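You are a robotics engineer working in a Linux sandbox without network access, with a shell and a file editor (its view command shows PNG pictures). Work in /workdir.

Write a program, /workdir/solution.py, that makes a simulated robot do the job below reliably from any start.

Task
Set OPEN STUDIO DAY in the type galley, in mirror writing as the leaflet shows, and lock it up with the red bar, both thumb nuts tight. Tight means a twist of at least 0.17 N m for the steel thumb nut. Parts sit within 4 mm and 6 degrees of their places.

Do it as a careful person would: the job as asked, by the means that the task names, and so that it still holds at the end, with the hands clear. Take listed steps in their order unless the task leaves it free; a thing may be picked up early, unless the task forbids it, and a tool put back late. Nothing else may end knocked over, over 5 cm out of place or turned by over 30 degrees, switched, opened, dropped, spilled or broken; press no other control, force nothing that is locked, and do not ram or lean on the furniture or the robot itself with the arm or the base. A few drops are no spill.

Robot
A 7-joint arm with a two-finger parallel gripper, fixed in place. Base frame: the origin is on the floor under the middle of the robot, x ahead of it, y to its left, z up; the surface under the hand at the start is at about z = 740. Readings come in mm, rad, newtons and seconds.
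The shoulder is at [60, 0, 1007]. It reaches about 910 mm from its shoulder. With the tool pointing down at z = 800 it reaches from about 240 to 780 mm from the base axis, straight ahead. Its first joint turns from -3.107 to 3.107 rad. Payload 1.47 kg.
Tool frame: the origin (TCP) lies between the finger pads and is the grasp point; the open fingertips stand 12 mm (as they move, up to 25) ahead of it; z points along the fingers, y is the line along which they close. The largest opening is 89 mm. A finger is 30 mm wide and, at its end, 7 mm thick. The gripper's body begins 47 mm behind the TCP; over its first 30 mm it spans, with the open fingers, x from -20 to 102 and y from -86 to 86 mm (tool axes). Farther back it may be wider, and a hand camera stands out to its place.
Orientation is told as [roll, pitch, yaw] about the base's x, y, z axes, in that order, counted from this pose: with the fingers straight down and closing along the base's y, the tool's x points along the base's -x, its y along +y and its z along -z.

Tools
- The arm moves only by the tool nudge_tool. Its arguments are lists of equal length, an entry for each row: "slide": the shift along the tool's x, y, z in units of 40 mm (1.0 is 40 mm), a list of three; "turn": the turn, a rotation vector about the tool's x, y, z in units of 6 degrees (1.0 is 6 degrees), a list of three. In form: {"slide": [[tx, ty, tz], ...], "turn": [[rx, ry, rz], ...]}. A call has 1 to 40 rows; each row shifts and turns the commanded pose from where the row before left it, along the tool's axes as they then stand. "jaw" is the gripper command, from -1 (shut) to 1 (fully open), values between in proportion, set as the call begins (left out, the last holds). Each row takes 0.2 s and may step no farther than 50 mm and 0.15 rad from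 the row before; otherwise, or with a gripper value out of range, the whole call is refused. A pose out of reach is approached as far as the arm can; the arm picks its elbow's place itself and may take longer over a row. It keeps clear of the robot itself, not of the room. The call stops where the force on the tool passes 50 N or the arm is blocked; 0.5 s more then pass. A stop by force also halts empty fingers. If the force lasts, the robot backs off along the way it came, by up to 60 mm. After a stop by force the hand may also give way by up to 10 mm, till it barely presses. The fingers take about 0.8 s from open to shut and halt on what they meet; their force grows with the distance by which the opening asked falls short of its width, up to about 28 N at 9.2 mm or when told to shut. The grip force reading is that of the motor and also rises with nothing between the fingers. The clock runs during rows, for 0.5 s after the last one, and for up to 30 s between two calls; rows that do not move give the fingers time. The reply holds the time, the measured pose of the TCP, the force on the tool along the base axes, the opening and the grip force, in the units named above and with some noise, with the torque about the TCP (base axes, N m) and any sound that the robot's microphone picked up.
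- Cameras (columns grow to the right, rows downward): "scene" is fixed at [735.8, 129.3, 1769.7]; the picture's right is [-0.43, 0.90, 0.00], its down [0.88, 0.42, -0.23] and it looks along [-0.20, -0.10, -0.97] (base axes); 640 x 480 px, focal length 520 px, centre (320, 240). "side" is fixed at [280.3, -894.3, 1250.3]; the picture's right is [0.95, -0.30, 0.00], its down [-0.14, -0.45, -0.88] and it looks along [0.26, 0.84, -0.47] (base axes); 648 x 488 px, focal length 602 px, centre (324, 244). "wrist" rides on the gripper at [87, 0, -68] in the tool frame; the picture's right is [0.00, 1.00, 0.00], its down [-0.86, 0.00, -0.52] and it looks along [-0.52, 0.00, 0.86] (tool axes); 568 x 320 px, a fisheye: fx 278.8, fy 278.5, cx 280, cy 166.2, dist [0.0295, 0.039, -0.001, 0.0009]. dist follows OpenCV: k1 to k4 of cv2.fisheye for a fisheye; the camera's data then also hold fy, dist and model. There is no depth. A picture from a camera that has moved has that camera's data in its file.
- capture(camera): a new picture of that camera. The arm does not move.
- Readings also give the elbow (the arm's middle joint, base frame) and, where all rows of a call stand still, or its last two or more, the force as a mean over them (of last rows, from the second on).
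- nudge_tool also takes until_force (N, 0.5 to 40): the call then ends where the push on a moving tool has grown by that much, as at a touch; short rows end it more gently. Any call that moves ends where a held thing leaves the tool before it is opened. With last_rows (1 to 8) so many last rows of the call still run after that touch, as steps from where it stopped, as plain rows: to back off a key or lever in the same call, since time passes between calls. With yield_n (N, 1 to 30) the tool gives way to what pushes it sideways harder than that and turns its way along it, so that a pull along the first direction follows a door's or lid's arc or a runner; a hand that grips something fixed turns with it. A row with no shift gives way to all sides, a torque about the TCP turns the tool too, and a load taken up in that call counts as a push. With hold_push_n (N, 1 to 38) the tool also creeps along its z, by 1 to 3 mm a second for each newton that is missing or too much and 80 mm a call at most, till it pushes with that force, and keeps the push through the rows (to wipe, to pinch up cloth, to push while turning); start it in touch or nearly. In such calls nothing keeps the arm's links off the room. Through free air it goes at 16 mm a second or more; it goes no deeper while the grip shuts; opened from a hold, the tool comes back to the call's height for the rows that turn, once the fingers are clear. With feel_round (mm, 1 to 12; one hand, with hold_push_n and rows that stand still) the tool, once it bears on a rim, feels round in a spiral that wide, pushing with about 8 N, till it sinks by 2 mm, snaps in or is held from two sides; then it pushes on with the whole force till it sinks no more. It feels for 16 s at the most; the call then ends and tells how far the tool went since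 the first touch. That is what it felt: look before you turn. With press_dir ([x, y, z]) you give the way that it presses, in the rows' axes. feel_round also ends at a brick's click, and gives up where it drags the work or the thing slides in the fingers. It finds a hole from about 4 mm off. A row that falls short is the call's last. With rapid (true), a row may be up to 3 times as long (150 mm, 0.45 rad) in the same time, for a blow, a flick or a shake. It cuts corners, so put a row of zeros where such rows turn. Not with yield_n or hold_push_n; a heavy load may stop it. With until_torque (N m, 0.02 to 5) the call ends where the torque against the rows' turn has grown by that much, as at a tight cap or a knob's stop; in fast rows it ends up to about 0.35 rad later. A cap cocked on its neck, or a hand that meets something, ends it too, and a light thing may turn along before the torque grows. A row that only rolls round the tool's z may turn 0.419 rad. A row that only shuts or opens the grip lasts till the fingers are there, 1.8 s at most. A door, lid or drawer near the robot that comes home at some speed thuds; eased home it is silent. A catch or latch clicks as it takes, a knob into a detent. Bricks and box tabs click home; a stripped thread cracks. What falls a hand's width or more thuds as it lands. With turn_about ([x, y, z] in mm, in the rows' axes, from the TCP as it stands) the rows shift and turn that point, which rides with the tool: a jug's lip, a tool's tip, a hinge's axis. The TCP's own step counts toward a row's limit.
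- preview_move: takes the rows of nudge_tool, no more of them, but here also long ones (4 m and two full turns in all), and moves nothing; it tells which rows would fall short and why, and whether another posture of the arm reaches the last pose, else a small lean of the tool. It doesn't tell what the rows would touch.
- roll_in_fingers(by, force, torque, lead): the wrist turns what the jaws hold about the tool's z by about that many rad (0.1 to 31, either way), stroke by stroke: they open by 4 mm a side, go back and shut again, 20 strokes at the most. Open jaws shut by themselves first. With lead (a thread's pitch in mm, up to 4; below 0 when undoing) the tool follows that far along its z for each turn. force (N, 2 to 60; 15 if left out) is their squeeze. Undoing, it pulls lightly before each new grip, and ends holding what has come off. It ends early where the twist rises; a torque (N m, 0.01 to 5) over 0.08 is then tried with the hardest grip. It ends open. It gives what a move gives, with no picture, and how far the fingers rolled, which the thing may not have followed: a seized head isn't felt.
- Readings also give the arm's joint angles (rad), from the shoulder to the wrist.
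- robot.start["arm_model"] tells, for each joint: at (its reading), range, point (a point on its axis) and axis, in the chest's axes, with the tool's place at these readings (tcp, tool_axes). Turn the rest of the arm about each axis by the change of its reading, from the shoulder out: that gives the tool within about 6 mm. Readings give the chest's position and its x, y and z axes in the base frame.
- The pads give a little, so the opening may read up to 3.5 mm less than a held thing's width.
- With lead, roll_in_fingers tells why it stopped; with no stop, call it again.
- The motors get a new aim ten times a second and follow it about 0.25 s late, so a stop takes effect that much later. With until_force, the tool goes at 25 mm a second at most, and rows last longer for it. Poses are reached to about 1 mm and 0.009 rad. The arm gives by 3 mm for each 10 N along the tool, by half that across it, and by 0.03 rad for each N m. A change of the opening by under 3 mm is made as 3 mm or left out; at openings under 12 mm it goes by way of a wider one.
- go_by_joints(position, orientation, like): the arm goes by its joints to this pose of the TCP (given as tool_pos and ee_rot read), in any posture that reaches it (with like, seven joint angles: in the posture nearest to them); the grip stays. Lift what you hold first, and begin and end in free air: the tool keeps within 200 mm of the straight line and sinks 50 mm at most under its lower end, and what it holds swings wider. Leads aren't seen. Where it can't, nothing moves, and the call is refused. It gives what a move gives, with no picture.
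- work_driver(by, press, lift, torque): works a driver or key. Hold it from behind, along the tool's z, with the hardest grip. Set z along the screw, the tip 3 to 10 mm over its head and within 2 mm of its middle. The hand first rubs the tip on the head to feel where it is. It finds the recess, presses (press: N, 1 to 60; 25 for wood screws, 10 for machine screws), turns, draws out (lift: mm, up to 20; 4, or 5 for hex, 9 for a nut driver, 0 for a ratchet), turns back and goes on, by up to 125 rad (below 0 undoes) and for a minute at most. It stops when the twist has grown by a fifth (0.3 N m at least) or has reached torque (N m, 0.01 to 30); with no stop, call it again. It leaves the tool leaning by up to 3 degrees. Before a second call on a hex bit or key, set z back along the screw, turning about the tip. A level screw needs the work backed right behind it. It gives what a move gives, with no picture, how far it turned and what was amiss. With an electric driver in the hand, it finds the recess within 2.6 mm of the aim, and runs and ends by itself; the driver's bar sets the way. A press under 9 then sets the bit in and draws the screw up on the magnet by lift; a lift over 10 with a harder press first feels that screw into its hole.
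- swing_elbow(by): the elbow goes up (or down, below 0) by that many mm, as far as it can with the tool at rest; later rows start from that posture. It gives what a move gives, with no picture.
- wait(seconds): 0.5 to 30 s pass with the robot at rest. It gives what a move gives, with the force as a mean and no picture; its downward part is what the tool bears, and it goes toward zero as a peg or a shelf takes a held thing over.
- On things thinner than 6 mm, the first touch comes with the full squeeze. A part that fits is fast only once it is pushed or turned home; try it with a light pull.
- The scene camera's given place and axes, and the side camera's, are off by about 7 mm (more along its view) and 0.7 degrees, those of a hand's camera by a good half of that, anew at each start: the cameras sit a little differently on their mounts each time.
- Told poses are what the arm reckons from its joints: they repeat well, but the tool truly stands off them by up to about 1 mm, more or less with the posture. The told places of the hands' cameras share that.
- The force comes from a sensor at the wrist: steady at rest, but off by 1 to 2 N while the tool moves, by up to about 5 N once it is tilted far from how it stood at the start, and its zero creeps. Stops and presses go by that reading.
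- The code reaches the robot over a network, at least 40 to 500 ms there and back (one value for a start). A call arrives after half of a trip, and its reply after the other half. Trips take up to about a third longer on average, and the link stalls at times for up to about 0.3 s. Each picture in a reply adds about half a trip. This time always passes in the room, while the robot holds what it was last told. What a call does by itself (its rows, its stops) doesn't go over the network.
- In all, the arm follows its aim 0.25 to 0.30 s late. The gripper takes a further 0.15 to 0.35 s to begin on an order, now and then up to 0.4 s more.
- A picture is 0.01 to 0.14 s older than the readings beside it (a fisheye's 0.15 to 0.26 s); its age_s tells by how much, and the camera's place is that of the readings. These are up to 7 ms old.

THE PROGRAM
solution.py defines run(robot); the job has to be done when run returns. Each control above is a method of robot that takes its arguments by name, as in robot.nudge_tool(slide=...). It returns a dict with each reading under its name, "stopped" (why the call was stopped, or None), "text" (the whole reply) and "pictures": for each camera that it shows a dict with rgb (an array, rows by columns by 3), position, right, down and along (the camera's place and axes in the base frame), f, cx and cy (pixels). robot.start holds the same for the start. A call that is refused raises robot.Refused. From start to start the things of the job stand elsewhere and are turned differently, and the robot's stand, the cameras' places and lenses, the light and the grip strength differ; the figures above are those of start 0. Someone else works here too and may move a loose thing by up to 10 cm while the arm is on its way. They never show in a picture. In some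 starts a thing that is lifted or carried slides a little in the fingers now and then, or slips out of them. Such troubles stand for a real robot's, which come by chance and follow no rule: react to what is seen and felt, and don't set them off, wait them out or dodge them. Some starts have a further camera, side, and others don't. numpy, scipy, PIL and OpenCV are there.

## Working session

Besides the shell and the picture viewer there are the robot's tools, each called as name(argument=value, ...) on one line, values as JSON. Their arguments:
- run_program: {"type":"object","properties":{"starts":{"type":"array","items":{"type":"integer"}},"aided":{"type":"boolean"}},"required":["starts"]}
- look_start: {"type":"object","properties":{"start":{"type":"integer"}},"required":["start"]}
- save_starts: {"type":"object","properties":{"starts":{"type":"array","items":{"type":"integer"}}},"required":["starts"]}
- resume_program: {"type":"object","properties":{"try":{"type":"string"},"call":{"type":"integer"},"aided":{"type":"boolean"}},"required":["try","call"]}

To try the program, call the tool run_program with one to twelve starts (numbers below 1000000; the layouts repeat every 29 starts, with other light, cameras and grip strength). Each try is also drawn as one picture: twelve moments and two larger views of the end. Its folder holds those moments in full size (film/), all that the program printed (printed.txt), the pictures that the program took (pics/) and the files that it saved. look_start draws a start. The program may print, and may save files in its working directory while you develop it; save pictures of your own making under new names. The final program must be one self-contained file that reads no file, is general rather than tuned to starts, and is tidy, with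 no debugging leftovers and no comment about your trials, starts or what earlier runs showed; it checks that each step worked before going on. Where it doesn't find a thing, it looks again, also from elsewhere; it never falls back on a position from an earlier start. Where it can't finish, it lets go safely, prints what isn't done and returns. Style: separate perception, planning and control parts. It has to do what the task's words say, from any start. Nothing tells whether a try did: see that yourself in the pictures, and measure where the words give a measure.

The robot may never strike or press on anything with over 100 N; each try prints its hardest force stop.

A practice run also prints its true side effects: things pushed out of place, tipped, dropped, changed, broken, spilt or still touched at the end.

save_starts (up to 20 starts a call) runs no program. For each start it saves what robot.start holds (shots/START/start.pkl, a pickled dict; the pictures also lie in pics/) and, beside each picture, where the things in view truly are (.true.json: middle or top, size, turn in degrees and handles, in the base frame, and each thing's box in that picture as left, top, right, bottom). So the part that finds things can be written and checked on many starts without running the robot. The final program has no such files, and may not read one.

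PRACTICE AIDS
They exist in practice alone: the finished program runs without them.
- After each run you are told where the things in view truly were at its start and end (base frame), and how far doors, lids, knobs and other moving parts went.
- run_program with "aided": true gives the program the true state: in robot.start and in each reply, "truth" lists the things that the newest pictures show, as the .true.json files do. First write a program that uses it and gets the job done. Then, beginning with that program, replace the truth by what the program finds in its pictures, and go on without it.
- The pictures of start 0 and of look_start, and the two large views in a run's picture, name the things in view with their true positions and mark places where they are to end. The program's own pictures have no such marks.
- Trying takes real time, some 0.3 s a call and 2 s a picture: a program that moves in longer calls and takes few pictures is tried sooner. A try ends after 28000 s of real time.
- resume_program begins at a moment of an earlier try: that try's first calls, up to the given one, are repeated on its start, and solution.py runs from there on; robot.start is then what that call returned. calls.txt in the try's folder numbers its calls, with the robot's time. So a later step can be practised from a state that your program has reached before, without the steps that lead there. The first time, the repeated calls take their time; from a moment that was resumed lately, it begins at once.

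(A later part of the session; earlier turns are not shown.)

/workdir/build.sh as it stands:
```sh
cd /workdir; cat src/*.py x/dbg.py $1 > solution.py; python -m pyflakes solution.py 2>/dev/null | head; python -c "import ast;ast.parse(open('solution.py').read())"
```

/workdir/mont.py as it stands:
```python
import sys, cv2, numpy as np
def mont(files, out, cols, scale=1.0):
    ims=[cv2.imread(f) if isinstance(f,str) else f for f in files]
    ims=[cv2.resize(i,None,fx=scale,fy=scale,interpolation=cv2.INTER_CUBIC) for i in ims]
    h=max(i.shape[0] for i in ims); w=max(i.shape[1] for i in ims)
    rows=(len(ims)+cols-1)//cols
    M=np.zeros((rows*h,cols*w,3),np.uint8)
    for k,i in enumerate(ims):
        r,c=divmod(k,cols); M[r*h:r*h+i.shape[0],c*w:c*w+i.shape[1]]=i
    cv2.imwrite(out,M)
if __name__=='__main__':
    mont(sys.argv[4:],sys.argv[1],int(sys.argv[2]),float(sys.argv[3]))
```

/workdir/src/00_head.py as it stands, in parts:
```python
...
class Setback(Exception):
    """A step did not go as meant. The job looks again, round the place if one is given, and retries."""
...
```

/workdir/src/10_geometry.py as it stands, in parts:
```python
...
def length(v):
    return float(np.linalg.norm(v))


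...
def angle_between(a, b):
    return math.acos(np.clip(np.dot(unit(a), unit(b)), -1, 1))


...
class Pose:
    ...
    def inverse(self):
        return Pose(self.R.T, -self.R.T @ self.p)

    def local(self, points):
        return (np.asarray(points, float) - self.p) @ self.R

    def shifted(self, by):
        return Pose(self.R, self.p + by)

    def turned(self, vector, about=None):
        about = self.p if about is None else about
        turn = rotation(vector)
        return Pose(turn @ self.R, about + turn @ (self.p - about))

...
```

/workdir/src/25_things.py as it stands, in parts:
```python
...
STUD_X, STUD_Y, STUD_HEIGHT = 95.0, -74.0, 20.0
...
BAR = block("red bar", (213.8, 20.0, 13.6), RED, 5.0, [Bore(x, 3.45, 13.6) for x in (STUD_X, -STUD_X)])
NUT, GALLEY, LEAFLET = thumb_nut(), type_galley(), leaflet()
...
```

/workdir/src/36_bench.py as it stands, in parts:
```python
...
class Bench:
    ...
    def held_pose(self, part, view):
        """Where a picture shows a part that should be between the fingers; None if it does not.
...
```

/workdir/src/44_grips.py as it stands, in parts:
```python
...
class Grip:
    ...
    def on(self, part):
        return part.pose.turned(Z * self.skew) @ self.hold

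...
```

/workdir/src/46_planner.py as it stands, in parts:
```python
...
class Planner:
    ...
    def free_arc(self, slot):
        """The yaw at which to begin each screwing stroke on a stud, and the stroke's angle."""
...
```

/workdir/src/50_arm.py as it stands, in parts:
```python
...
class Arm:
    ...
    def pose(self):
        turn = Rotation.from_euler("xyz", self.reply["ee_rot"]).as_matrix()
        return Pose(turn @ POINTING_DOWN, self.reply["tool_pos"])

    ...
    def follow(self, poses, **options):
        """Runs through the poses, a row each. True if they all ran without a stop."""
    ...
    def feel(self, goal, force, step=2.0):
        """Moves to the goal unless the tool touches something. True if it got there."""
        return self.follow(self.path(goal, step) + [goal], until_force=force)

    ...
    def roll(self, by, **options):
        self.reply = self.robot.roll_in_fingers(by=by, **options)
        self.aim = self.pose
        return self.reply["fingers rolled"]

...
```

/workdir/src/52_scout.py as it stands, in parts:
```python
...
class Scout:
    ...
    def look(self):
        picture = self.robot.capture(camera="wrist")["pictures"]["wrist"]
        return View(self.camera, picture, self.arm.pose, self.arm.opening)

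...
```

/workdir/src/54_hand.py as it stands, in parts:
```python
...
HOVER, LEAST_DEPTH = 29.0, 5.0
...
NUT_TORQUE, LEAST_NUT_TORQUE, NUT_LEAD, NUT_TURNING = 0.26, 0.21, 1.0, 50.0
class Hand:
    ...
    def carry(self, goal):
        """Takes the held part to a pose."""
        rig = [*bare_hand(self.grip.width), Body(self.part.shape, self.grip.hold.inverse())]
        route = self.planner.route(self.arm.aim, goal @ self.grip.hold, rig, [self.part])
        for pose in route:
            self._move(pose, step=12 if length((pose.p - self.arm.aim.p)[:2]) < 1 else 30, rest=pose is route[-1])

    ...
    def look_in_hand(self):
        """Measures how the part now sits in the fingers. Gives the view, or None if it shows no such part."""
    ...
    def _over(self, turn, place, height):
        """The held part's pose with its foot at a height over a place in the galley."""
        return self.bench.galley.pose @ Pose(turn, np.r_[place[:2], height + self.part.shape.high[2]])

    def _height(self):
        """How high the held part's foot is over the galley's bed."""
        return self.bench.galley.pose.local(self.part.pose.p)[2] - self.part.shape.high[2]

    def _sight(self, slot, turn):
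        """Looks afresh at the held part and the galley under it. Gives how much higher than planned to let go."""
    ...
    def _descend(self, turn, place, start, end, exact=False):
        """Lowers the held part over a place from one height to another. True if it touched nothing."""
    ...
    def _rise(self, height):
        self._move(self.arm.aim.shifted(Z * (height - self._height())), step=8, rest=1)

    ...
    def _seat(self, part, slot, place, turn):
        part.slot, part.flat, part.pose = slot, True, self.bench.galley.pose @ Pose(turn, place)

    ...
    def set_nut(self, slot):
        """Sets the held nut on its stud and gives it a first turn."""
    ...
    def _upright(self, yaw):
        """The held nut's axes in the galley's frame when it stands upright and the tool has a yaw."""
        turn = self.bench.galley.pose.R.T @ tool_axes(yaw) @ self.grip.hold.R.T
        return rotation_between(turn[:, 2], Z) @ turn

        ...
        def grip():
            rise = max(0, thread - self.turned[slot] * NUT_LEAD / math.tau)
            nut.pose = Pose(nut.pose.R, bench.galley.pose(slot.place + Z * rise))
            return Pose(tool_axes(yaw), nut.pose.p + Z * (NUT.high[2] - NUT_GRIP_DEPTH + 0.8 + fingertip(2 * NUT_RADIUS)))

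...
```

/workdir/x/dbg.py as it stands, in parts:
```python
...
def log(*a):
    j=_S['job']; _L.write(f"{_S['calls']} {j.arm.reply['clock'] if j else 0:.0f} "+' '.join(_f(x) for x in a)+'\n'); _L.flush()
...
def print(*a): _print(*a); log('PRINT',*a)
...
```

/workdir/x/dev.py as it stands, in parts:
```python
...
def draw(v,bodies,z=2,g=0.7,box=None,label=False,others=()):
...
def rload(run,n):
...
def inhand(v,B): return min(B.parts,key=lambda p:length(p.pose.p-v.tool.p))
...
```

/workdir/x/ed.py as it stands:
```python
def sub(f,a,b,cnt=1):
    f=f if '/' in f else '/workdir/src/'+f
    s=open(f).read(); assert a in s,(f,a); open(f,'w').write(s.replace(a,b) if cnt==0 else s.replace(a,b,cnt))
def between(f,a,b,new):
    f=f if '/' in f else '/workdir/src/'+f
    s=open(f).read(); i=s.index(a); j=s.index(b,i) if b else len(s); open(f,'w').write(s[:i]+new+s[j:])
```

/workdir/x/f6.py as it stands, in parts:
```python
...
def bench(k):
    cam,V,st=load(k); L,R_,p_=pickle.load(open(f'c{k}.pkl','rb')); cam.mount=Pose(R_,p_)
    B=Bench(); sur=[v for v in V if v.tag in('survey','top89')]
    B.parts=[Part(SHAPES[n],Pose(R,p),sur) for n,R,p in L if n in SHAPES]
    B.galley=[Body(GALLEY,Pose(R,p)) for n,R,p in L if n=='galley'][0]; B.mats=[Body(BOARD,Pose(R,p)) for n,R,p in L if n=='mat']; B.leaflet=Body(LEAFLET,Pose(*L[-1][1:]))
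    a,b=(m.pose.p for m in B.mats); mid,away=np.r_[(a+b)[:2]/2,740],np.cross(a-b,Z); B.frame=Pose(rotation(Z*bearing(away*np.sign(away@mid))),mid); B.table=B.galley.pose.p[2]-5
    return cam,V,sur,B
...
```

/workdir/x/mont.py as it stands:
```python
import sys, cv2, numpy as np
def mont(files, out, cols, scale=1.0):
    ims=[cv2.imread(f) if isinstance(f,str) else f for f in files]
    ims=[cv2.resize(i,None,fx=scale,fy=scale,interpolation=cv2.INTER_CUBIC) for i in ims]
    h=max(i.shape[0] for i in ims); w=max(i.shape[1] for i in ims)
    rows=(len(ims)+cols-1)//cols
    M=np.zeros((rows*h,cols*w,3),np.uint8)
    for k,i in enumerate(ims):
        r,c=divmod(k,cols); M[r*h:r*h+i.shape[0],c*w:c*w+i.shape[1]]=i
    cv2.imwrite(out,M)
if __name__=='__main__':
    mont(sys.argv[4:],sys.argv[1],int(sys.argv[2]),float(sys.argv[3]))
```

resume_program(try="025_start45", call=272, aided=true)

```text
start 45: the program ran to its end; ended at 1837 s after 492 calls; force stops 0; side effects: none; picture: runs/026_start45/film.png
truly, at the start (base frame, mm): type galley middle [626.0, -105.0, 753.0], turned -90.0 degrees; wood letter o sort middle [653.0, 101.0, 761.0], turned 28.0 degrees; wood letter p sort middle [658.0, 264.0, 761.0], turned -7.0 degrees; wood letter e sort middle [489.0, 174.0, 761.0], turned -11.0 degrees; wood letter n sort middle [524.0, 66.0, 761.0], turned -117.0 degrees; narrow spacing quad middle [615.0, -281.0, 757.0], turned -87.0 degrees; wood reglet middle [436.0, 65.0, 757.0], turned 114.0 degrees; wood letter s sort middle [534.0, 289.0, 761.0], turned 69.0 degrees; wood letter t sort middle [587.0, 89.0, 761.0], turned 64.0 degrees; wood letter u sort middle [607.0, 159.0, 761.0], turned -92.0 degrees; wood letter d sort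 middle [735.0, 284.0, 758.0], turned -135.0 degrees; wood letter i sort middle [751.0, -472.0, 747.0], turned -73.0 degrees; wood letter o sort middle [700.0, -343.0, 761.0], turned -179.0 degrees; wood reglet middle [517.0, -356.0, 757.0], turned 95.0 degrees; wood letter d sort middle [762.0, -289.0, 752.0], turned 19.0 degrees; wood letter a sort middle [443.0, 317.0, 761.0], turned 89.0 degrees
truly, at the end (base frame, mm): type galley middle [626.0, -105.0, 753.0], turned -89.0 degrees; wood letter o sort middle [689.0, -168.0, 758.0], turned 91.0 degrees; wood letter p sort middle [689.0, -139.0, 758.0], turned -89.0 degrees; wood letter e sort middle [689.0, -113.0, 758.0], turned -89.0 degrees; wood letter n sort middle [688.0, -85.0, 758.0], turned -89.0 degrees; narrow spacing quad middle [688.0, -47.0, 754.0], turned -89.0 degrees; wood reglet middle [662.0, -104.0, 754.0], turned 91.0 degrees; wood letter s sort middle [637.0, -171.0, 758.0], turned 91.0 degrees; wood letter t sort middle [636.0, -144.0, 758.0], turned -89.0 degrees; wood letter u sort middle [636.0, -117.0, 758.0], turned -89.0 degrees; wood letter d sort middle [636.0, -87.0, 758.0], turned -89.0 degrees; wood letter i sort middle [636.0, -65.0, 758.0], turned -89.0 degrees; wood letter o sort middle [635.0, -42.0, 758.0], turned -89.0 degrees; wood reglet middle [610.0, -106.0, 754.0], turned 91.0 degrees; wood letter d sort middle [584.0, -170.0, 758.0], turned -89.0 degrees; wood letter a sort middle [584.0, -138.0, 758.0], turned -89.0 degrees
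```

```bash
cd /workdir && grep -n "rearrange\|gripped\|PRINT\|END\|DONE\|CRASH" runs/026_start45/log.txt | cut -c1-420; echo; grep -n -B25 -A40 "not on its stud" runs/025_start70/log.txt | cut -c1-170
```

```text
3:0 486 == rearrange I [752.03 -470.60 747.14] 1 True
7:7 497 gripped I 43.20 40.00 [0.65 0.54 1.47] [-25.26 0.085 -5.75]
36:31 548 == rearrange I [455.83 -170.83 747.14] 1 True
40:38 564 gripped I 39.90 40.00 [0.44 0.43 1.55] [23.06 -0.33 10.16]
61:60 606 gripped I 39.90 40.00 [0.69 0.010 0.32] [-11.72 0.41 23.26]
78:72 624 == rearrange O [699.89 -342.71 760.64] 0 True
82:78 636 gripped O 39.90 40.00 [0.31 0.160 1.83] [-4.10 -0.37 22.46]
103:99 676 gripped O 39.90 40.00 [0.43 0.040 0.45] [-2.90 -0.016 25.86]
124:117 704 gripped reglet 12.90 12.50 [0.68 -0.190 0.44] [-0.29 -0.69 22.61]
148:141 748 == rearrange D [761.84 -288.29 751.64] 0 True
152:148 759 gripped D 39.90 40.00 [0.65 0.34 0.98] [-6.68 0.020 21.86]
170:170 801 gripped D 39.90 40.00 [0.64 -0.120 0.69] [-4.68 -0.25 24.56]
187:188 834 gripped A 39.90 40.00 [0.48 0.020 0.55] [-3.41 0.73 23.76]
205:206 865 gripped Y 39.90 40.00 [0.68 -0.100 0.64] [-4.23 -0.013 24.46]
224:224 894 gripped wide quad 39.90 40.00 [0.28 0.070 0.73] [0.054 -0.62 -21.71]
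259:274 986 gripped red bar 20.10 20.00 [0.59 -0.070 0.74] [36.86 0.30 25.21]
287:298 1032 gripped nut 24.80 24.80 [0.64 -0.060 0.98] [-0.48 0.063 27.11]
371:412 1527 gripped nut 24.80 24.80 [1.03 -0.150 0.71] [0.65 -0.36 26.51]
436:492 1837 END ((O [1.68 0.000]) (P [1.49 0.000]) (E [1.01 0.000]) (N [0.93 0.000]) (na [0.125 0.000]) (re [0.118 0.000]) (S [1.72 0.000]) (T [1.00 0.000]) (U [0.85 0.000]) (D [0.87 0.000]) (I [0.76 -0.000]) (O [0.69 0.000]) (re [1.01 0.000]) (D [1.33 -0.73]) (A [1.36 -0.84]) (Y [0.95 -0.62]) (wi [-1.14 -0.64]) (re [-0.61 -0.36]) (nu [1.16 -0.180]) (nu [0.162 -0.20])) ()
437:492 1837 DONE real 1995.14 cpu 26.34

494-522 1005 rolled 30.02 2 None [95.62 -74.27 52.55] 1.42 37.70
495-524 1008 heed 0.38 0.007
496-525 1017 rolled 33.02 2 None [95.82 -74.37 52.35] 1.42 37.70
497-527 1021 heed 0.76 0.007
498-528 1029 rolled 36.02 2 None [95.82 -74.57 52.05] 1.42 37.90
499-530 1032 heed 0.46 0.004
500-531 1032 STOP roll_in_fingers the twist at the wrist rose to the torque asked for  
501-531 1056 rolled 37.84 4 the twist at the wrist rose to the torque asked for [94.72 -74.58 51.75] -0.38 37.70
502-532 1058 heed 0.25 0.000
503-532 1058 == slot 19 nut [378.45 -301.03 759.50] 0.84
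504-534 1065 heed 0.66 0.003
505-535 1065 view 89
506-535 1065 confirm nut True 0.89 71.00 0.33 577.50 (0.95 0.33)
507-538 1071 gripped nut 24.50 24.80 [-0.030 0.40 0.73] [-0.34 0.68 27.50]
508-541 1081 heed 0.62 0.002
509-542 1081 view 90
510-542 1081 held nut 0.69 slid 0.70 61.00 [-0.047 -0.000 0.049] [-0.000 0.017 0.000]
511-542 1081 galley 0.68 145.50 [0.62 -0.147] 0.001
512-542 1081 room 12.00 12.00
513-544 1084   settle [-0.29 -0.040 -0.43] [0.001 -0.005 -0.001] 0.21
514-545 1085 nut down 22.13 [-0.026 0.81 8.43] [-0.72 0.126 27.47] TOUCH
515-548 1100 heed 0.56 0.005
516-549 1100 view 91
517-549 1100 galley 0.73 184.50 [0.009 -0.46] 0.003
518-549 1100 confirm nut True 0.23 72.00 0.064 35.68 (1.66 0.38)
519:549 1100 PRINT Setback: the nut is not on its stud.
520-551 1105 heed 0.94 0.002
521-552 1105 view 92
522-553 1110 heed 0.29 0.006
523-554 1110 view 93
524-555 1115 heed 0.28 0.003
525-556 1115 view 94
526-556 1115 galley 0.66 448.00 [-0.38 0.74] 0.002
527-556 1115 perched nut ()
528-557 1147 heed 0.39 0.003
529-558 1147 view 95
530-559 1152 heed 0.21 0.006
531-560 1152 view 96
532-561 1157 heed 0.38 0.004
533-562 1157 view 97
534-563 1161 heed 0.33 0.004
535-564 1161 view 98
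536-564 1161 galley 0.64 659.50 [0.31 -0.113] 0.001
537-564 1161 perched nut ()
538-564 1161 confirm nut True 0.59 236.00 0.30 1008.59 (0.64 0.38)
539-565 1194 heed 2.26 0.004
540-566 1194 view 99
541-567 1196 heed 0.67 0.006
542-568 1196 view 100
543-569 1199 heed 0.90 0.005
544-570 1199 view 101
545-571 1201 heed 1.41 0.008
546-572 1201 view 102
547-573 1203 heed 0.48 0.002
548-574 1203 view 103
549-575 1205 heed 0.80 0.004
550-576 1205 view 104
551-577 1207 heed 0.144 0.002
552-578 1207 view 105
553-579 1209 heed 0.65 0.002
554-580 1209 view 106
555-581 1212 heed 0.53 0.006
556-582 1212 view 107
557-583 1214 heed 0.37 0.007
558-584 1214 view 108
559-584 1214 galley 0.67 1517.00 [-0.45 -0.36] 0.002
```

```bash
cd /workdir && grep -h "nut down" runs/02[356]_start*/log.txt | cut -c1-110 | awk '{print $5}' | tr '\n' ' '; echo; sed -n 559,620p runs/025_start70/log.txt | grep -v "heed\|view" | cut -c1-170; sed -n '/^54[1-8] /p' runs/025_start70/moves.txt | cut -c1-200; cat > x/c1.py <<'EOF'
exec(open('/workdir/x/dev.py').read())
run='025_start70'
ims=[]
for n in (90,91,92,94):
    v,B=rload(run,n)
    c=B.galley.pose([-95,-74,25])
    ims.append(draw(v,[p for p in B.parts if p.shape is NUT],z=2,box=(c,80)))
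cv2.imwrite('/workdir/x/o.png',np.hstack(ims))
EOF
python3 x/c1.py
```

```text
20.10 20.34 20.08 21.61 20.59 19.72 21.93 20.50 22.05 19.55 19.97 19.85 20.34 21.17 20.35 20.32 20.64 20.08 19.71 19.66 20.83 19.90 20.09 20.46 19.94 19.94 19.79 20.32 20.54 19.83 19.82 20.12 20.21 20.90 20.45 20.02 20.17 21.34 19.78 22.13 20.00 19.92 19.98 20.31 20.27 
584 1214 galley 0.67 1517.00 [-0.45 -0.36] 0.002
584 1214 perched nut (([472.45 40.64 771.83] 0.74 679.81))
584 1214 confirm nut True 0.86 136.00 0.30 264.47 (1.05 0.21)
590 1255 galley 0.60 412.50 [0.72 -0.094] 0.003
590 1255 perched nut ()
596 1285 galley 0.65 433.00 [-0.50 0.61] 0.004
596 1285 perched nut ()
596 1285 confirm nut True 0.72 166.00 0.31 909.50 (0.48 0.042)
604 1331 galley 0.58 637.50 [0.079 0.046] 0.000
604 1331 perched nut ()
604 1331 confirm nut True 0.64 237.00 0.31 945.24 (0.65 0.137)
624 1384 galley 0.68 1512.00 [-0.26 -0.33] 0.002
624 1384 perched nut (([472.47 40.51 771.30] 0.72 660.42))
624 1384 confirm nut True 0.84 139.00 0.30 275.85 (0.55 0.023)
624 1384 == slot 19 nut [472.47 40.51 771.30] None
624 1384 == rearrange nut [472.47 40.51 771.30] 1 False
627 1419 confirm nut False 0.80 66.00 0.30 172.40 (0.25 0.089)
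630 1424 gripped nut 24.00 24.80 [-0.27 0.24 0.42] [-0.32 12.71 23.35]
541 1081 R1618 nudge [478.20 54.50 813.40] g[-95.60 -73.58 66.75] r[0.000 -0.002 -1.51] f[-0.20 0.40 -0.100] t[-0.060 -0.010 0.020] w24.5 j[0.136 0.105 -0.005 2.41 -0.002 0.62 -1.50] n3 
543 1083 R1620 nudge [478.60 54.70 812.30] g[-96.48 -72.96 65.65] r[-0.003 -0.010 -1.51] f[0.000 0.30 0.30] t[-0.040 0.010 0.010] w24.5 j[0.140 0.110 -0.007 2.41 -0.014 0.63 -1.48] n1 
544 1084 R1622 nudge [477.80 54.00 807.40] g[-95.77 -73.76 60.75] r[-0.005 -0.010 -1.51] f[0.20 0.30 0.000] t[-0.040 0.040 0.000] w24.5 j[0.138 0.120 -0.007 2.41 -0.014 0.61 -1.49] n4 
545 1085 R1625 nudge [478.40 54.00 806.10] g[-95.78 -73.16 59.45] r[-0.003 -0.010 -1.51] f[0.000 0.30 0.90] t[-0.080 0.010 0.000] w24.0 j[0.138 0.126 -0.007 2.41 -0.016 0.61 -1.49] n6 ['stopped in row
546 1094 R1641 roll_ [478.40 54.90 805.80] g[-96.68 -73.16 59.15] r[0.003 0.008 1.77] f[0.20 0.40 0.60] t[-0.060 0.040 0.000] w37.7 j[0.35 0.129 -0.22 2.41 0.031 0.61 1.49] n0 
547 1094 R1642 nudge [478.60 54.80 823.00] g[-96.58 -72.96 76.35] r[0.002 0.008 1.77] f[-0.100 0.20 0.40] t[-0.030 0.010 -0.010] w37.7 j[0.35 0.086 -0.22 2.40 0.014 0.66 1.50] n1 
548 1100 R1645 nudge [477.80 53.40 834.00] g[-95.17 -73.75 87.35] r[0.003 -0.004 -1.51] f[0.100 0.40 0.50] t[-0.060 0.030 0.000] w37.7 j[0.20 0.052 -0.072 2.40 -0.002 0.68 -1.50] n23 
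```

View /workdir/x/o.png

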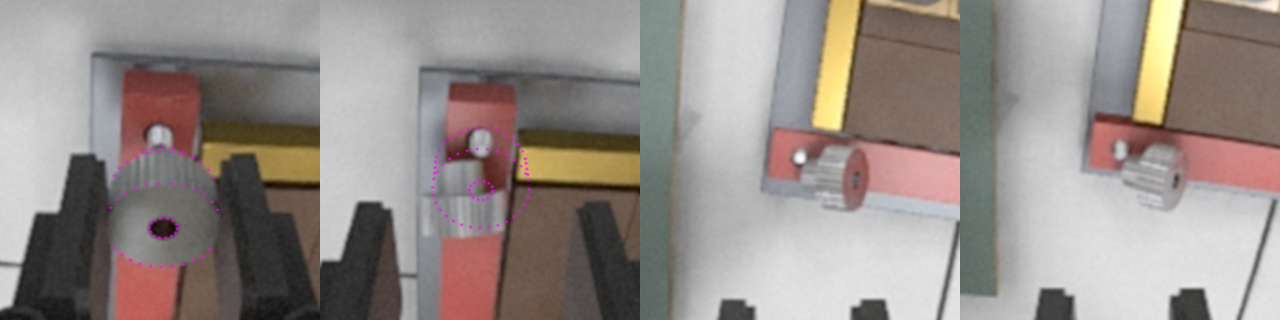

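```bash
cd /workdir && for f in runs/02[356]_start*/log.txt; do grep -H -A1 "nut down" $f | grep "nut down" | sed -E 's/runs.//; s/.log.txt//' | awk '$5>20.7 || $5<19.7' | cut -c1-120; done; grep -h "nut down" runs/02[356]_start*/log.txt | awk '{gsub(/[\[\]]/,""); printf "%.2f ", sqrt($6*$6+$7*$7)}'; echo; grep -h "gripped nut" runs/02[356]_start*/log.txt | awk '{printf "%s ", $5}'; cat src/36_bench.py
```

```text
023_start35:643 1293 nut down 21.61 [-0.41 0.170 7.91] [0.34 -0.46 27.36] TOUCH
023_start37:609 1124 nut down 21.93 [-0.75 1.31 8.23] [0.83 0.147 25.89] TOUCH
023_start38:502 1012 nut down 22.05 [-0.22 -0.29 8.35] [-0.099 -0.066 26.79] TOUCH
023_start38:558 1238 nut down 19.55 [-0.179 -0.70 5.85] [0.41 -0.55 28.59] TOUCH
023_start40:647 1389 nut down 21.17 [-0.42 -0.54 7.47] [0.168 -0.36 26.96] TOUCH
023_start44:598 1217 nut down 19.66 [0.078 0.033 5.96] [-0.026 -0.004 27.13] TOUCH
025_start31:495 964 nut down 20.83 [-0.090 -0.159 7.13] [0.071 0.092 27.20] TOUCH
025_start52:625 1225 nut down 20.90 [0.018 -0.147 7.20] [0.33 0.21 27.20] TOUCH
025_start56:556 1328 nut down 21.34 [-0.39 -0.34 7.64] [-0.27 -0.56 25.81] TOUCH
025_start70:545 1085 nut down 22.13 [-0.026 0.81 8.43] [-0.72 0.126 27.47] TOUCH
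0.36 0.31 0.11 0.44 0.75 0.70 1.51 0.55 0.36 0.72 0.35 0.54 0.33 0.68 0.29 0.52 0.32 0.44 0.42 0.08 0.18 0.08 0.25 0.57 0.44 0.11 0.13 0.42 0.59 0.44 0.52 0.22 0.57 0.15 0.60 0.10 0.31 0.52 0.52 0.81 0.36 0.27 0.33 0.34 0.45 
24.30 24.80 24.80 24.30 24.40 24.80 24.40 24.80 24.80 25.00 24.30 24.50 24.50 24.90 24.30 24.30 25.00 24.60 24.70 24.70 24.30 24.50 24.80 24.50 24.80 24.80 24.80 24.80 24.50 24.80 24.40 24.00 24.80 24.80 24.80 24.50 24.10 24.50 24.30 24.00 24.80 24.50 24.80 24.80 24.80 24.80 24.80 24.70 24.50 24.00 24.70 24.80 24.80 24.40 24.80 24.80 # =============================================================================
# Perception: the bench and what lies on it
# =============================================================================

# Parts that are told apart together: their shapes, and the size and clearness of their spots.
FAMILIES = [([BAR], 20, 0.12), ([NARROW_QUAD, WIDE_QUAD, REGLET], 9, 0.25), (LETTERS, 8, 0.2), ([NUT], 2, 0.15)]


def spins(count, span=math.tau, first=0.0):
    return np.array([rotation(Z * (first + span * i / count)) for i in range(count)])


@functools.cache
def lies(shape):
    """The ways that a part may lie, as rotations: flat, leaning on something, or toppled."""
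    if shape is NUT:
        leaning = [spin @ rotation(X * lean) for lean in (0.4, 0.8, 1.2, 1.57, 1.9, 2.7) for spin in spins(18)]
        return np.array([np.eye(3), rotation(X * math.pi), *leaning])
    span = math.pi if len(symmetries(shape)) > 1 else math.tau
    turns = spins(round(span * max(4, shape.radius / 5)), span)
    if shape.radius > 60:
        tilts = [rotation(Y * lean) @ rotation(X * roll) for lean in (-0.1, 0, 0.1) for roll in (-0.5, 0, 0.5, 1.57)]
    else:
        tilts = [np.eye(3), rotation(X * math.pi), *map(rotation, [*ring(6) * 0.42, *ring(4) * 0.9, *ring(4) * 1.57])]
    return np.array([turn @ tilt for turn in turns for tilt in tilts])


def twins(body, shape):
    """The distinct poses in which a shape fills about the same box as a body does."""
    turns = []
    for turn in QUARTER_TURNS:
        alike = any(np.allclose(turn @ same, known) for same in symmetries(shape) for known in turns)
        if not alike and np.abs(np.abs(turn) @ shape.size - body.shape.size).max() < 6:
            turns.append(turn)
    return [Body(shape, body.pose @ Pose(turn)) for turn in turns]


def rest_height(shape, R):
    """How high a shape's origin stands over its lowest point."""
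    if shape is NUT:
        lean = math.hypot(R[2, 0], R[2, 1])
        return max(drum.radius * lean - R[2, 2] * z for drum in shape.solids for z in (drum.low[2], drum.high[2]))
    return -(shape.corners @ R[2]).min()


def upper_face(R):
    """The axis of a part, with its sign, that points most nearly up."""
    axis = np.argmax(np.abs(R[2]))
    return np.eye(3)[axis] * np.sign(R[2, axis])


def wrongness(shape, up):
    """How many quarter turns a part is from standing as it must, given its axis that points up."""
    return min(round(angle_between(same @ up, Z) / (math.pi / 2)) for same in symmetries(shape))


@dataclass(eq=False)
class Reading:
    """One way to explain a spot in the pictures."""
    body: Body
    score: float
    edges: float
    sound: bool


@dataclass(eq=False)
class Part(Body):
    views: list
    readings: dict = field(default_factory=dict)
    flat: bool = False
    slot: Slot = None
    home: bool = False
    inspected: bool = False

    @property
    def doubtful(self):
        """Whether the part should be seen from nearer before it is taken."""
        if self.inspected:
            return False
        own = self.readings[self.name]
        rival = max((reading.score for reading in self.readings.values() if reading is not own), default=0)
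        return not self.flat or wrongness(self.shape, upper_face(self.pose.R)) > 0 or own.edges < 0.6 or rival > 0.9 * own.score


class Bench:
    """What is known of the table and the things on it."""

    def __init__(self):
        self.forget()

    def forget(self):
        self.table = NOMINAL_TABLE
        self.frame = self.galley = self.leaflet = None
        self.mats, self.parts = [], []

    @property
    def things(self):
        return [body for body in (*self.parts, self.galley, self.leaflet) if body]

    @property
    def missing(self):
        return collections.Counter(STOCK) - collections.Counter(part.name for part in self.parts)

    @property
    def set_parts(self):
        return sorted((part for part in self.parts if part.slot), key=lambda part: SLOTS.index(part.slot))

    @property
    def empty_slots(self):
        return [slot for slot in SLOTS if all(part.slot is not slot for part in self.parts)]

    def ground(self, points):
        """The height of the table, a mat or the galley's bed under each point."""
        heights = np.full(np.shape(points)[:-1], self.table)
        for body, thickness in [*((mat, MAT_THICKNESS) for mat in self.mats), (self.galley, BED_THICKNESS)]:
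            heights[np.all(np.abs(body.pose.local(points))[..., :2] < body.shape.high[:2], -1)] += thickness
        return heights

    # ---- the large things

    def _guess(self, shape, views, R, place, reach, cell, count=1):
        patch = Patch(views, unexplained_pixels(views, self.mats if shape is BOARD else []),
                      place + Z * shape.size[1] * R[0, 2, 1] / 3, reach + 1.5 * shape.radius, cell)
        return patch.search(shape, R, np.tile(place, (len(R), 1)), reach, 2, count)

    def find_mats(self, views, place, reach):
        """Finds the two mats. They give the bench's frame: x away from the robot, y along the bench."""
        self.mats = []
        for _ in range(2):
            middle = np.r_[place[:2], self.table + MAT_THICKNESS / 2]
            score, mat = self._guess(BOARD, views, spins(18, math.pi), middle, reach, 8)[0]
            if score < 0.03 * BOARD.size[0] * BOARD.size[1]:
                return False
            self.mats.append(self._fit_mat(mat.pose, views))
        a, b = (mat.pose.p for mat in self.mats)
        middle, away = np.r_[(a + b)[:2] / 2, self.table], np.cross(a - b, Z)
        self.frame = Pose(rotation(Z * bearing(away * np.sign(away @ middle))), middle)
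        return length(a - b) > 400

    def _fit_mat(self, pose, views):
        """A mat is nearly square, so it is fitted both ways round."""
        mats = [fit(Body(BOARD, pose @ Pose(turn)), views, SLIDING, (20, 14, 8, 5, 3, 2), self.parts) for turn in spins(2, math.pi)]
        return max(mats, key=lambda mat: edge_support(mat, views, self.parts)[0])

    def find_leaflet(self, views):
        """Finds the leaflet behind the galley or, once it is known, where it stands more exactly."""
        if self.leaflet:
            start, swing, steps = self.leaflet.pose, 0.16, [(32, 3), (8, 2)]
        else:
            start = self.frame @ Pose(rotation(Z * -math.pi / 2) @ rotation(X * LEAFLET_LEAN), [200, 0, 0])
            swing, steps = 1.0, [(170, 4), (50, 3)]
        R, place = spins(round(swing / 0.02), swing, -swing / 2) @ start.R, start.p
        for reach, cell in steps:
            self.leaflet = self._guess(LEAFLET, views, R, place, reach, cell)[0][1]
            place = self.leaflet.pose.p

    def find_galley(self, views, place, reach):
        place = np.r_[place[:2], self.table + BED_THICKNESS]
        views = best_views(views, place, 5, 100)
        guesses = [fit(body, views, SLIDING, (10, 6, 4, 3), self.parts)
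                   for _, body in self._guess(GALLEY, views, spins(72), place, reach, 3, 8)]
        best = max(guesses, key=lambda body: edge_support(body, views, self.parts)[0])
        if edge_support(best, views, self.parts)[0] < 0.35:
            return False
        self._move_galley(best.pose)
        return True

    def _move_galley(self, pose):
        for part in self.parts:
            if part.slot:
                part.pose = pose @ self.galley.pose.inverse() @ part.pose
        self.galley = Body(GALLEY, pose)

    def track_galley(self, views):
        """Follows small shifts of the galley. False if it is not where it was, None if the views miss it."""
        galley = fit(Body(GALLEY, self.galley.pose), views, SLIDING, (6, 3, 2, 1.5), self.parts)
        support, count = edge_support(galley, views, self.parts)
        log("galley", support, count, self.galley.pose.local(galley.pose.p)[:2], self.galley.pose.distance(galley.pose)[1])
        if count < 25:
            return None
        if support > 0.35:
            self._move_galley(galley.pose)
        return bool(support > 0.35)

    def calibrate(self, camera, views, reaches):
        """Brings the camera's mount, the table's height and all poses into agreement."""
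        bodies = [self.galley, *self.parts]
        calibrate(camera, bodies, views, reaches)
        lows = [body.pose.p[2] - rest_height(body.shape, body.pose.R) for body in self.parts if body.flat]
        rises = [low - self.ground(body.pose.p) for low, body in zip(lows, filter(lambda b: b.flat, self.parts))]
        rise = np.median([self.galley.pose.p[2] - BED_THICKNESS - self.table, *rises])
        self.table += rise
        self.frame = self.frame.shifted(Z * rise)
        level = Pose(rotation(Z * bearing(self.galley.pose.R[:, 0])), np.r_[self.galley.pose.p[:2], self.table + BED_THICKNESS])
        self.galley = fit(Body(GALLEY, level), views, SLIDING, (2, 1.5), self.parts)
        self.mats = [self._fit_mat(mat.pose.shifted(Z * rise), views) for mat in self.mats]
        for part in self.parts:
            self._settle(part)

    # ---- the parts

    def find_parts(self, views, place, half):
        """Searches the square round a place for the parts that are missing."""
        for shapes, size, least in FAMILIES:
            tried = []
            while any(shape.name in self.missing for shape in shapes):
                unexplained = unexplained_pixels(views, self.things)
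                patch = Patch(views, unexplained, np.r_[place[:2], self.table + 17], half, 2.5)
                spots = [spot for spot in patch.spots(shapes[0].material, size, least)
                         if self._on_bench(spot) and all(length(spot - old) > 8 for old in tried)]
                if not spots or len(tried) > 40:
                    break
                for spot in spots[:16]:
                    covered = any(np.all(np.abs(part.pose.local(spot)) < part.shape.high + 3) for part in self.parts)
                    part = None if covered else self._read(shapes, spot, views, unexplained, [self.galley])
                    if part is None or length(part.pose.p - spot) < part.shape.radius:
                        tried.append(spot)
                    if part:
                        self.parts.append(part)
                        unexplained = unexplained_pixels(views, self.things)
                self._share_names(shapes)

    def find_perched_parts(self, views, place, half):
        """Searches for missing parts on top of those known ones that the views bear out least."""
        def support(part):
            return edge_support(part, best_views(views, part.pose.p, 3, 20), self.things)[0]

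        unexplained = unexplained_pixels(views, [self.galley, self.leaflet])
        beneath = sorted((part for part in self.parts if length(part.pose.p - place) < half), key=support)[:5]
        spots = [part.pose([x, 0, 0]) + Z * 18 for part in beneath for x in spaced(part.shape.low[0], part.shape.high[0], 45)]
        spots = [spot for i, spot in enumerate(spots) if all(length(spot - other) > 25 for other in spots[:i])]
        for name in self.missing:
            found = [self._read([SHAPES[name]], spot, views, unexplained, self.things, 30) for spot in spots]
            found = [part for part in found if part and part.readings[name].edges > 0.48]
            log("perched", name, [(part.pose.p, part.readings[name].edges, part.readings[name].score) for part in found])
            if found:
                self.parts.append(max(found, key=lambda part: part.readings[name].score))

    def _on_bench(self, spot):
        near = min(self.frame.local(mat.corners)[:, 0].min() for mat in self.mats)
        away, along, _ = self.frame.local(spot)
        return near - 70 < away < near + 560 and abs(along) < 640

    def _levels(self, place, supports):
        """The heights at which something may lie near a place: on the ground or on one of some things."""
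        points = place + np.vstack([ring(8) * 20, ring(4) * 8])
        levels, above = list(np.unique(self.ground(points))), points + Z * 200
        for body in supports:
            depth, _ = body.shape.trace(body.pose.local(above), np.tile(-body.pose.R[2], (len(points), 1)))
            top = above[0, 2] - depth.min()
            if self.table < top < self.table + 50 and all(abs(top - level) > 5 for level in levels):
                levels.append(top)
        return levels

    def _read(self, shapes, place, views, unexplained, supports, reach=None):
        """The part that best explains a spot, with how well each of the shapes would."""
        radius = max(shape.radius for shape in shapes)
        views = best_views(views, place, 4, min(radius, 30))
        if len(views) < 2:
            return None
        patch = Patch(views, unexplained, place, 2.7 * radius + 15 + (reach or 0), 1.0 if radius < 25 else 1.5)
        levels, guesses, runners_up = self._levels(place, supports), [], []
        for shape in shapes:
            R = np.repeat(lies(shape), len(levels), 0)
            p = np.array([[*place[:2], level + rest_height(shape, axes)] for axes, level in zip(R, itertools.cycle(levels))])
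            stride = 1 if shape is NUT else 2 + (shape.radius > 60)
            best, *rest = patch.search(shape, R, p, max(reach or 12, shape.radius ** 2 / 100), stride, 16)
            guesses.append(best)
            runners_up += rest
        readings = {}

        def weigh(bodies):
            for body in bodies:
                reading = self._judge(fit(body, views, FREE, (4, 3, 2, 2), self.things), views, unexplained)
                if body.name not in readings or reading.score > readings[body.name].score:
                    readings[body.name] = reading
            return max(readings.values(), key=lambda reading: reading.score)

        best = weigh(body for _, body in guesses + sorted(runners_up, key=lambda guess: -guess[0])[:15 if NUT in shapes else 7])
        if best.edges > 0.25:
            rivals = [twin for shape in shapes for twin in twins(best.body, shape)]
            best = weigh(sorted(rivals, key=lambda twin: -colour_support(twin, views[:2], unexplained)[0])[:8])
        return Part(best.body.shape, best.body.pose, views, readings) if best.sound else None

    def _judge(self, body, views, unexplained):
        colour, area = colour_support(body, views, unexplained)
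        edges, count = edge_support(body, views, self.things)
        lift = body.pose.p[2] - rest_height(body.shape, body.pose.R) - self.table
        core = Body(block("core", np.maximum(body.shape.size - 14, 1), PLAIN), Pose())
        possible = -4 < lift < 42 and clearance([core], [body.pose], self.parts)[0] > 0
        enough = edges > 0.45 if body.shape is NUT else edges > 0.35 and colour > np.clip(0.65 - edges, 0.03, 0.2) * area
        score = (colour + (edges - 0.3) * 8 * count * body.shape.spacing) / len(views)
        return Reading(body, score if possible else min(score, 0), edges, possible and enough and count > 25)

    def _share_names(self, shapes):
        """Gives each loose part of a family the name that suits it, no name more often than it is in stock."""
        names = collections.Counter(name for name in STOCK if SHAPES[name] in shapes)
        names = list((names - collections.Counter(part.name for part in self.parts if part.slot)).elements())
        loose = [part for part in self.parts if part.shape in shapes and not part.slot]
        scores = [[part.readings[name].score if name in part.readings else -1e6 for name in names] for part in loose]
        named = dict(zip(*linear_sum_assignment(-np.reshape(scores, (len(loose), len(names))))))
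        for index, part in enumerate(loose):
            if index not in named or names[named[index]] not in part.readings:
                self.parts.remove(part)
                continue
            body = part.readings[names[named[index]]].body
            if body.shape is not part.shape:
                part.shape, part.pose = body.shape, body.pose
            self._settle(part)

    def _settle(self, part):
        """If a part all but lies flat on the ground under it, fits it as doing so."""
        shape, pose = part.shape, part.pose
        tilt = rotation_between(pose.R @ upper_face(pose.R), Z)
        level = Pose(tilt @ pose.R, np.r_[pose.p[:2], self.ground(pose.p) + rest_height(shape, tilt @ pose.R)])
        rises = (part.corners - level(shape.corners))[:, 2]
        part.flat = rises.min() > -5.0 and rises.max() < 3.0
        if part.flat:
            part.pose = level
            fit(part, part.views, SLIDING, (3, 2), self.things)

    # ---- keeping track

    def confirm(self, part, views):
        """Fits a part to fresh views. False if they do not show it about where it was, None if they miss it."""
        others = [thing for thing in self.things if thing is not part]
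        along = np.r_[part.pose.R[:, 0], 0, 0, 0]
        starts = [along * by for by in (range(-48, 49, 6) if part.shape.radius > 60 and not part.slot else [0])]
        if part.flat:
            pose, edges, count = refit(part, views, SLIDING, others, starts)
        else:
            pose = refit(part, [*views, *part.views], FREE, others, starts)[0]
            edges, count = edge_support(Body(part.shape, pose), views, others)
        colour, area = colour_support(Body(part.shape, pose), views, unexplained_pixels(views, self._near(part, others)))
        log("confirm", part.name, part.flat, edges, count, colour / area, area, part.pose.distance(pose))
        if count < 20:
            return None
        if edges < (0.3 if part.slot else 0.42) or (part.shape is not NUT and area > 100 and colour < np.clip(0.65 - edges, 0, 0.15) * area):
            return False
        if part.shape is NUT:
            pose = Pose(rotation_between(part.pose.R[:, 2], pose.R[:, 2]) @ part.pose.R, pose.p)
        part.pose = pose
        return True

    @staticmethod
    def _near(part, bodies):
        return [body for body in bodies if body.shape is not LEAFLET and body.shape is not GALLEY
                and length(body.pose.p - part.pose.p) < body.shape.radius + part.shape.radius + 15]

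    def review(self, views, parts):
        """Brings those of some parts that the views show up to date, and forgets those that are gone."""
        for part in [part for part in parts if not self.is_enclosed(part)]:
            near = [view for view in best_views(views, part.pose.p, 3, min(part.shape.radius, 30))
                    if length(view.pose.p - part.pose.p) < 380]
            if near and self.confirm(part, near) is False:
                self.parts.remove(part)
            elif part.home and self.offset(part)[0][1] < -3.5:
                part.home = False

    def is_enclosed(self, part):
        """Whether a set part is held fast by one of a later line."""
        return bool(part.slot) and any(other.home and other.slot.line > part.slot.line for other in self.parts)

    def read_again(self, part, views):
        """Reads a part anew from near views; it is forgotten if they do not show it."""
        self.parts.remove(part)
        shapes = next(shapes for shapes, _, _ in FAMILIES if part.shape in shapes)
        found = self._read(shapes, part.pose.p, views, unexplained_pixels(views, self.things), [self.galley])
        if found:
            self.parts.append(found)
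            self._share_names(shapes)

    def held_pose(self, part, view):
        """Where a picture shows a part that should be between the fingers; None if it does not.

        One picture tells little about distance, so the part counts as having slid only on clear evidence.
        """
        x, y, z = view.tool.R.T
        none, others = np.zeros(3), [thing for thing in self.things if thing is not part]
        freedom = np.array([[*x, *none], [*z, *none], [*none, *y], [*none, *z]]).T
        firmness = 1 / np.array([0.5, 3.0, 0.06, 0.01]) ** 2
        pose, edges, count = refit(part, [view], freedom, others, anchor=(part.pose, 10 * firmness))
        tilt = 3 / part.shape.radius
        for slides, hold in ((itertools.product([0], (0, 3, 6), (0, -tilt, tilt), [0]), 2.0),
                             (itertools.product((0, -5, 5, -10, 10), (0, -4, 4, 8), np.arange(-3, 4) * 1.5 * tilt, [0]), 0.02)):
            slid = refit(part, [view], freedom, others, [freedom @ slide for slide in slides], (part.pose, hold * firmness))
            log("held", part.name, edges, "slid", slid[1], count, view.tool.local(slid[0].p) - view.tool.local(part.pose.p), rotation_vector(slid[0].R @ part.pose.R.T) @ view.tool.R)
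            if slid[1] > edges + 0.05:
                pose, edges, count = slid
            if edges > 0.42:
                break
        return pose if edges > 0.33 and count > 15 else None

    def offset(self, part, slot=None):
        """How far a part is from its slot: a shift in the galley's frame, and an angle."""
        pose, place = self.galley.pose.inverse() @ part.pose, (slot or part.slot).place
        if part.shape is NUT:
            return pose.p - place, angle_between(pose.R[:, 2], Z)
        return pose.p - place, min(length(rotation_vector(pose.R @ same)) for same in symmetries(part.shape))

    def match_slots(self):
        """Counts a part as set if it stands in or before its slot and all earlier slots are filled."""
        def stands_in(part, slot):
            (x, y, z), angle = self.offset(part, slot)
            room = 6 if slot.line >= len(FORME) else 48
            return abs(x) < 4.5 and -room < y < 4.5 and -3 < z < (9 if part.shape is NUT else 3) and angle < 0.12

        gap = False
        for slot in SLOTS:
            part = next((part for part in self.parts if part.slot is slot), None)
            if part and (gap or not stands_in(part, slot)) and not (part.home or self.is_enclosed(part)):
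                part.slot = None
            elif not part and not gap:
                for part in self.parts:
                    if part.shape is slot.shape and not part.slot and stands_in(part, slot):
                        part.slot = slot
                        break
            gap = gap or slot in self.empty_slots

    def strays(self):
        """Loose parts that lie in the galley or lean into it."""
        def intrudes(part):
            x, y, _ = self.galley.pose.local(part.pose(part.shape.probes[0])).T
            return np.any((np.abs(x) < 104) & (np.abs(y) < 92))
        return [part for part in self.parts if not part.slot and intrudes(part)]
```

```bash
cd /workdir && cat > x/b3.py <<'EOF'
def body(j):
    a,G=j.arm,j.bench.galley.pose
    j.scout.look()
    a.follow([a.aim]*3); log('rest',G.local(a.pose.p),a.force,a.opening,a.reply['wrist_torque'])
    for f in (3,3,5,8):
        r=a.feel(a.aim.shifted(-4*Z),f,1.5); log('feel',f,r,G.local(a.pose.p),a.force,a.opening,np.array(a.reply['wrist_torque']))
        j.scout.look()
EOF
python3 x/mkres.py 025_start70 90 x/b3.py && bash build.sh x/extra.py; sed -n 543,547p runs/025_start70/calls.txt
```

```text
543 1082.6 s nudge_tool
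544 1084.1 s nudge_tool
545 1085.3 s nudge_tool
546 1093.6 s roll_in_fingers
547 1094.5 s nudge_tool
```

resume_program(try="025_start70", call=545, aided=true)

```text
start 70: the program ran to its end; ended at 1093 s after 10 calls; force stops 0; side effects: galley nut is still touched; picture: runs/027_start70/film.png
truly, at the start (base frame, mm): type galley middle [552.0, -43.0, 753.0], turned -91.0 degrees; wood letter o sort middle [688.0, 147.0, 761.0], turned -3.0 degrees; wood letter p sort middle [592.0, 363.0, 761.0], turned 18.0 degrees; wood letter e sort middle [496.0, 178.0, 761.0], turned -85.0 degrees; wood letter n sort middle [373.0, 161.0, 758.0], turned 55.0 degrees; narrow spacing quad middle [568.0, -232.0, 757.0], turned -87.0 degrees; wood reglet middle [423.0, 216.0, 757.0], turned -88.0 degrees; wood letter s sort middle [372.0, 330.0, 759.0], turned 128.0 degrees; wood letter t sort middle [633.0, 115.0, 761.0], turned 128.0 degrees; wood letter u sort middle [659.0, 206.0, 761.0], turned -43.0 degrees; wood letter d sort middle [680.0, 352.0, 761.0], turned 175.0 degrees; wood letter i sort middle [672.0, -370.0, 761.0], turned -17.0 degrees; wood letter o sort middle [644.0, -225.0, 761.0], turned -93.0 degrees; wood reglet middle [495.0, -285.0, 757.0], turned -90.0 degrees; wood letter d sort middle [657.0, -298.0, 761.0], turned -167.0 degrees; wood letter a sort middle [611.0, 283.0, 761.0], turned -157.0 degrees
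truly, at the end (base frame, mm): type galley middle [552.0, -43.0, 753.0], turned -91.0 degrees; wood letter o sort middle [613.0, -108.0, 758.0], turned -91.0 degrees; wood letter p sort middle [614.0, -78.0, 758.0], turned -91.0 degrees; wood letter e sort middle [614.0, -53.0, 758.0], turned -91.0 degrees; wood letter n sort middle [615.0, -24.0, 758.0], turned -91.0 degrees; narrow spacing quad middle [615.0, 14.0, 754.0], turned -91.0 degrees; wood reglet middle [588.0, -44.0, 754.0], turned -91.0 degrees; wood letter s sort middle [561.0, -109.0, 758.0], turned 89.0 degrees; wood letter t sort middle [561.0, -82.0, 758.0], turned -91.0 degrees; wood letter u sort middle [561.0, -55.0, 758.0], turned -91.0 degrees; wood letter d sort middle [562.0, -25.0, 758.0], turned -91.0 degrees; wood letter i sort middle [562.0, -3.0, 758.0], turned -91.0 degrees; wood letter o sort middle [562.0, 20.0, 758.0], turned -91.0 degrees; wood reglet middle [535.0, -43.0, 754.0], turned -91.0 degrees; wood letter d sort middle [508.0, -107.0, 758.0], turned -91.0 degrees; wood letter a sort middle [508.0, -75.0, 758.0], turned -91.0 degrees
```

```bash
cd /workdir && cat runs/027_start70/log.txt | cut -c1-150; cat > x/c1.py <<'EOF'
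exec(open('/workdir/x/dev.py').read())
ims=[]
for run,n in (('025_start70',90),('027_start70',1),('027_start70',2),('027_start70',5)):
    v,B=rload(run,n)
    ims.append(draw(v,[],z=3,box=(v.tool([0,0,28]),55)))
cv2.imwrite('/workdir/x/o.png',np.hstack(ims))
EOF
python3 x/c1.py
```

```text
1 1085 view 1
2 1087 rest [-95.40 -73.48 59.35] [0.100 0.29 0.74] 24.00 (-0.090 0.010 0.000)
3 1088 feel 3 False [-95.30 -73.48 59.35] [0.000 0.50 1.10] 24.00 [-0.090 0.030 0.000]
4 1088 view 2
5 1089 feel 3 False [-95.30 -73.58 59.25] [-0.100 0.30 1.00] 24.00 [-0.090 0.020 0.000]
6 1089 view 3
7 1091 feel 5 False [-95.20 -73.58 59.25] [-0.20 0.40 1.00] 24.00 [-0.090 0.020 0.000]
8 1091 view 4
9 1093 feel 8 False [-95.10 -73.18 59.15] [-0.100 0.40 0.60] 24.00 [-0.070 0.020 0.000]
10 1093 view 5
10 1093 DONE real 1013.53 cpu 1.27
```

View /workdir/x/o.png

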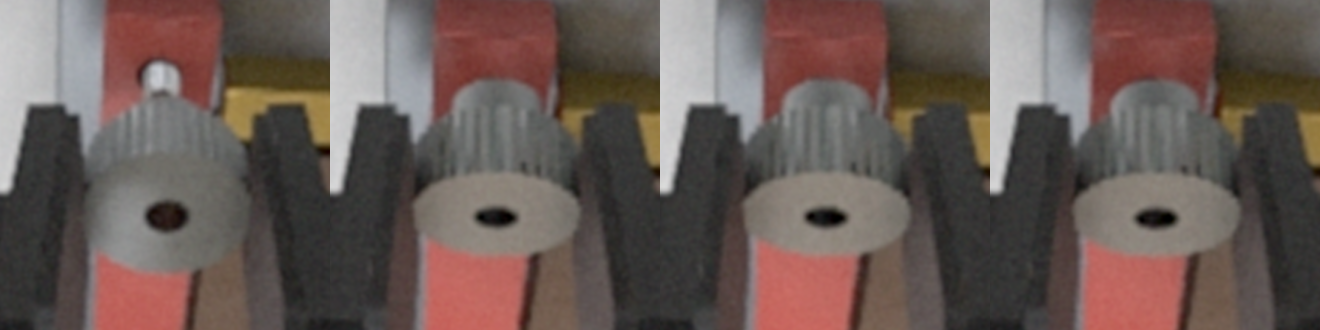

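```bash
cd /workdir && cat > x/e1.py <<'EOF'
exec(open('/workdir/x/ed.py').read())
between('54_hand.py','''    def set_nut(self, slot):''','''    def _upright(self, yaw):''','''    def set_nut(self, slot):
        """Sets the held nut on its stud and gives it a first turn."""
        part, (yaw, stroke) = self.part, self.planner.free_arc(slot)
        self.carry(self._over(self._upright(yaw), slot.place, HOVER))
        self._sight(slot, self._upright(yaw))
        turn = self._upright(yaw)
        if self._askew():
            raise Setback("the nut sits askew in the fingers")
        self._descend(turn, slot.place, STUD_HEIGHT + 3, STUD_HEIGHT - 4, exact=True)
        log("nut down", self._height(), self.bench.galley.pose.local(self.part.pose.p) - slot.place, self.grip.hold.p, self.arm.reply["stopped"])
        if not self.look_in_hand() or self._askew():
            self._rise(HOVER)
            raise Setback("the nut has tipped in the fingers")
        self.part = None
        self._seat(part, slot, slot.place + Z * (STUD_HEIGHT - BAR.size[2]), turn)
        self.turned[slot] = self.arm.roll(stroke, force=15, torque=NUT_TORQUE, lead=NUT_LEAD)

    def _askew(self):
        """Whether the held nut is too far off the tool's axis to be screwed on."""
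        log("askew?", self.grip.hold.inverse().p, angle_between(self.grip.hold.R[:, 2], -Z))
        return length(self.grip.hold.inverse().p[:2]) > 2.2 or angle_between(self.grip.hold.R[:, 2], -Z) > 0.12

''')
EOF
python3 x/e1.py; cat > x/c1.py <<'EOF'
exec(open('/workdir/x/dev.py').read())
def log(*a): print(*a)
v0,B=rload('025_start70',90)
p=inhand(v0,B); p.pose=B.held_pose(p,v0); hold=p.pose.inverse()@v0.tool
print(hold.inverse().p,angle_between(hold.R[:,2],-Z))
for n in (1,2,5):
    v,_=rload('027_start70',n)
    p.pose=v.tool@hold.inverse(); q=B.held_pose(p,v); h=q.inverse()@v.tool
    print(h.inverse().p,angle_between(h.R[:,2],-Z))
EOF
python3 x/c1.py
```

```text
held nut 0.6858782710562097 slid 0.6987700780410144 61.0 [-0.05 -0.    0.05] [-0.    0.02  0.  ]
[-0.47  0.   27.48] 0.009448906848233412
held nut 0.33325773287771693 slid 0.634730085734452 60.0 [0.08 0.   1.95] [0.   0.24 0.  ]
[-0.39  0.   29.42] 0.24989830017129983
held nut 0.3330879935874342 slid 0.650477511539097 60.0 [ 0.06 -0.    1.96] [0.   0.24 0.  ]
[-0.41 -0.   29.43] 0.25091381791013245
held nut 0.28129885271201405 slid 0.6769608710306099 60.0 [ 0.11 -0.    1.75] [-0.    0.25  0.  ]
[-0.36 -0.   29.23] 0.2564735342917333
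```

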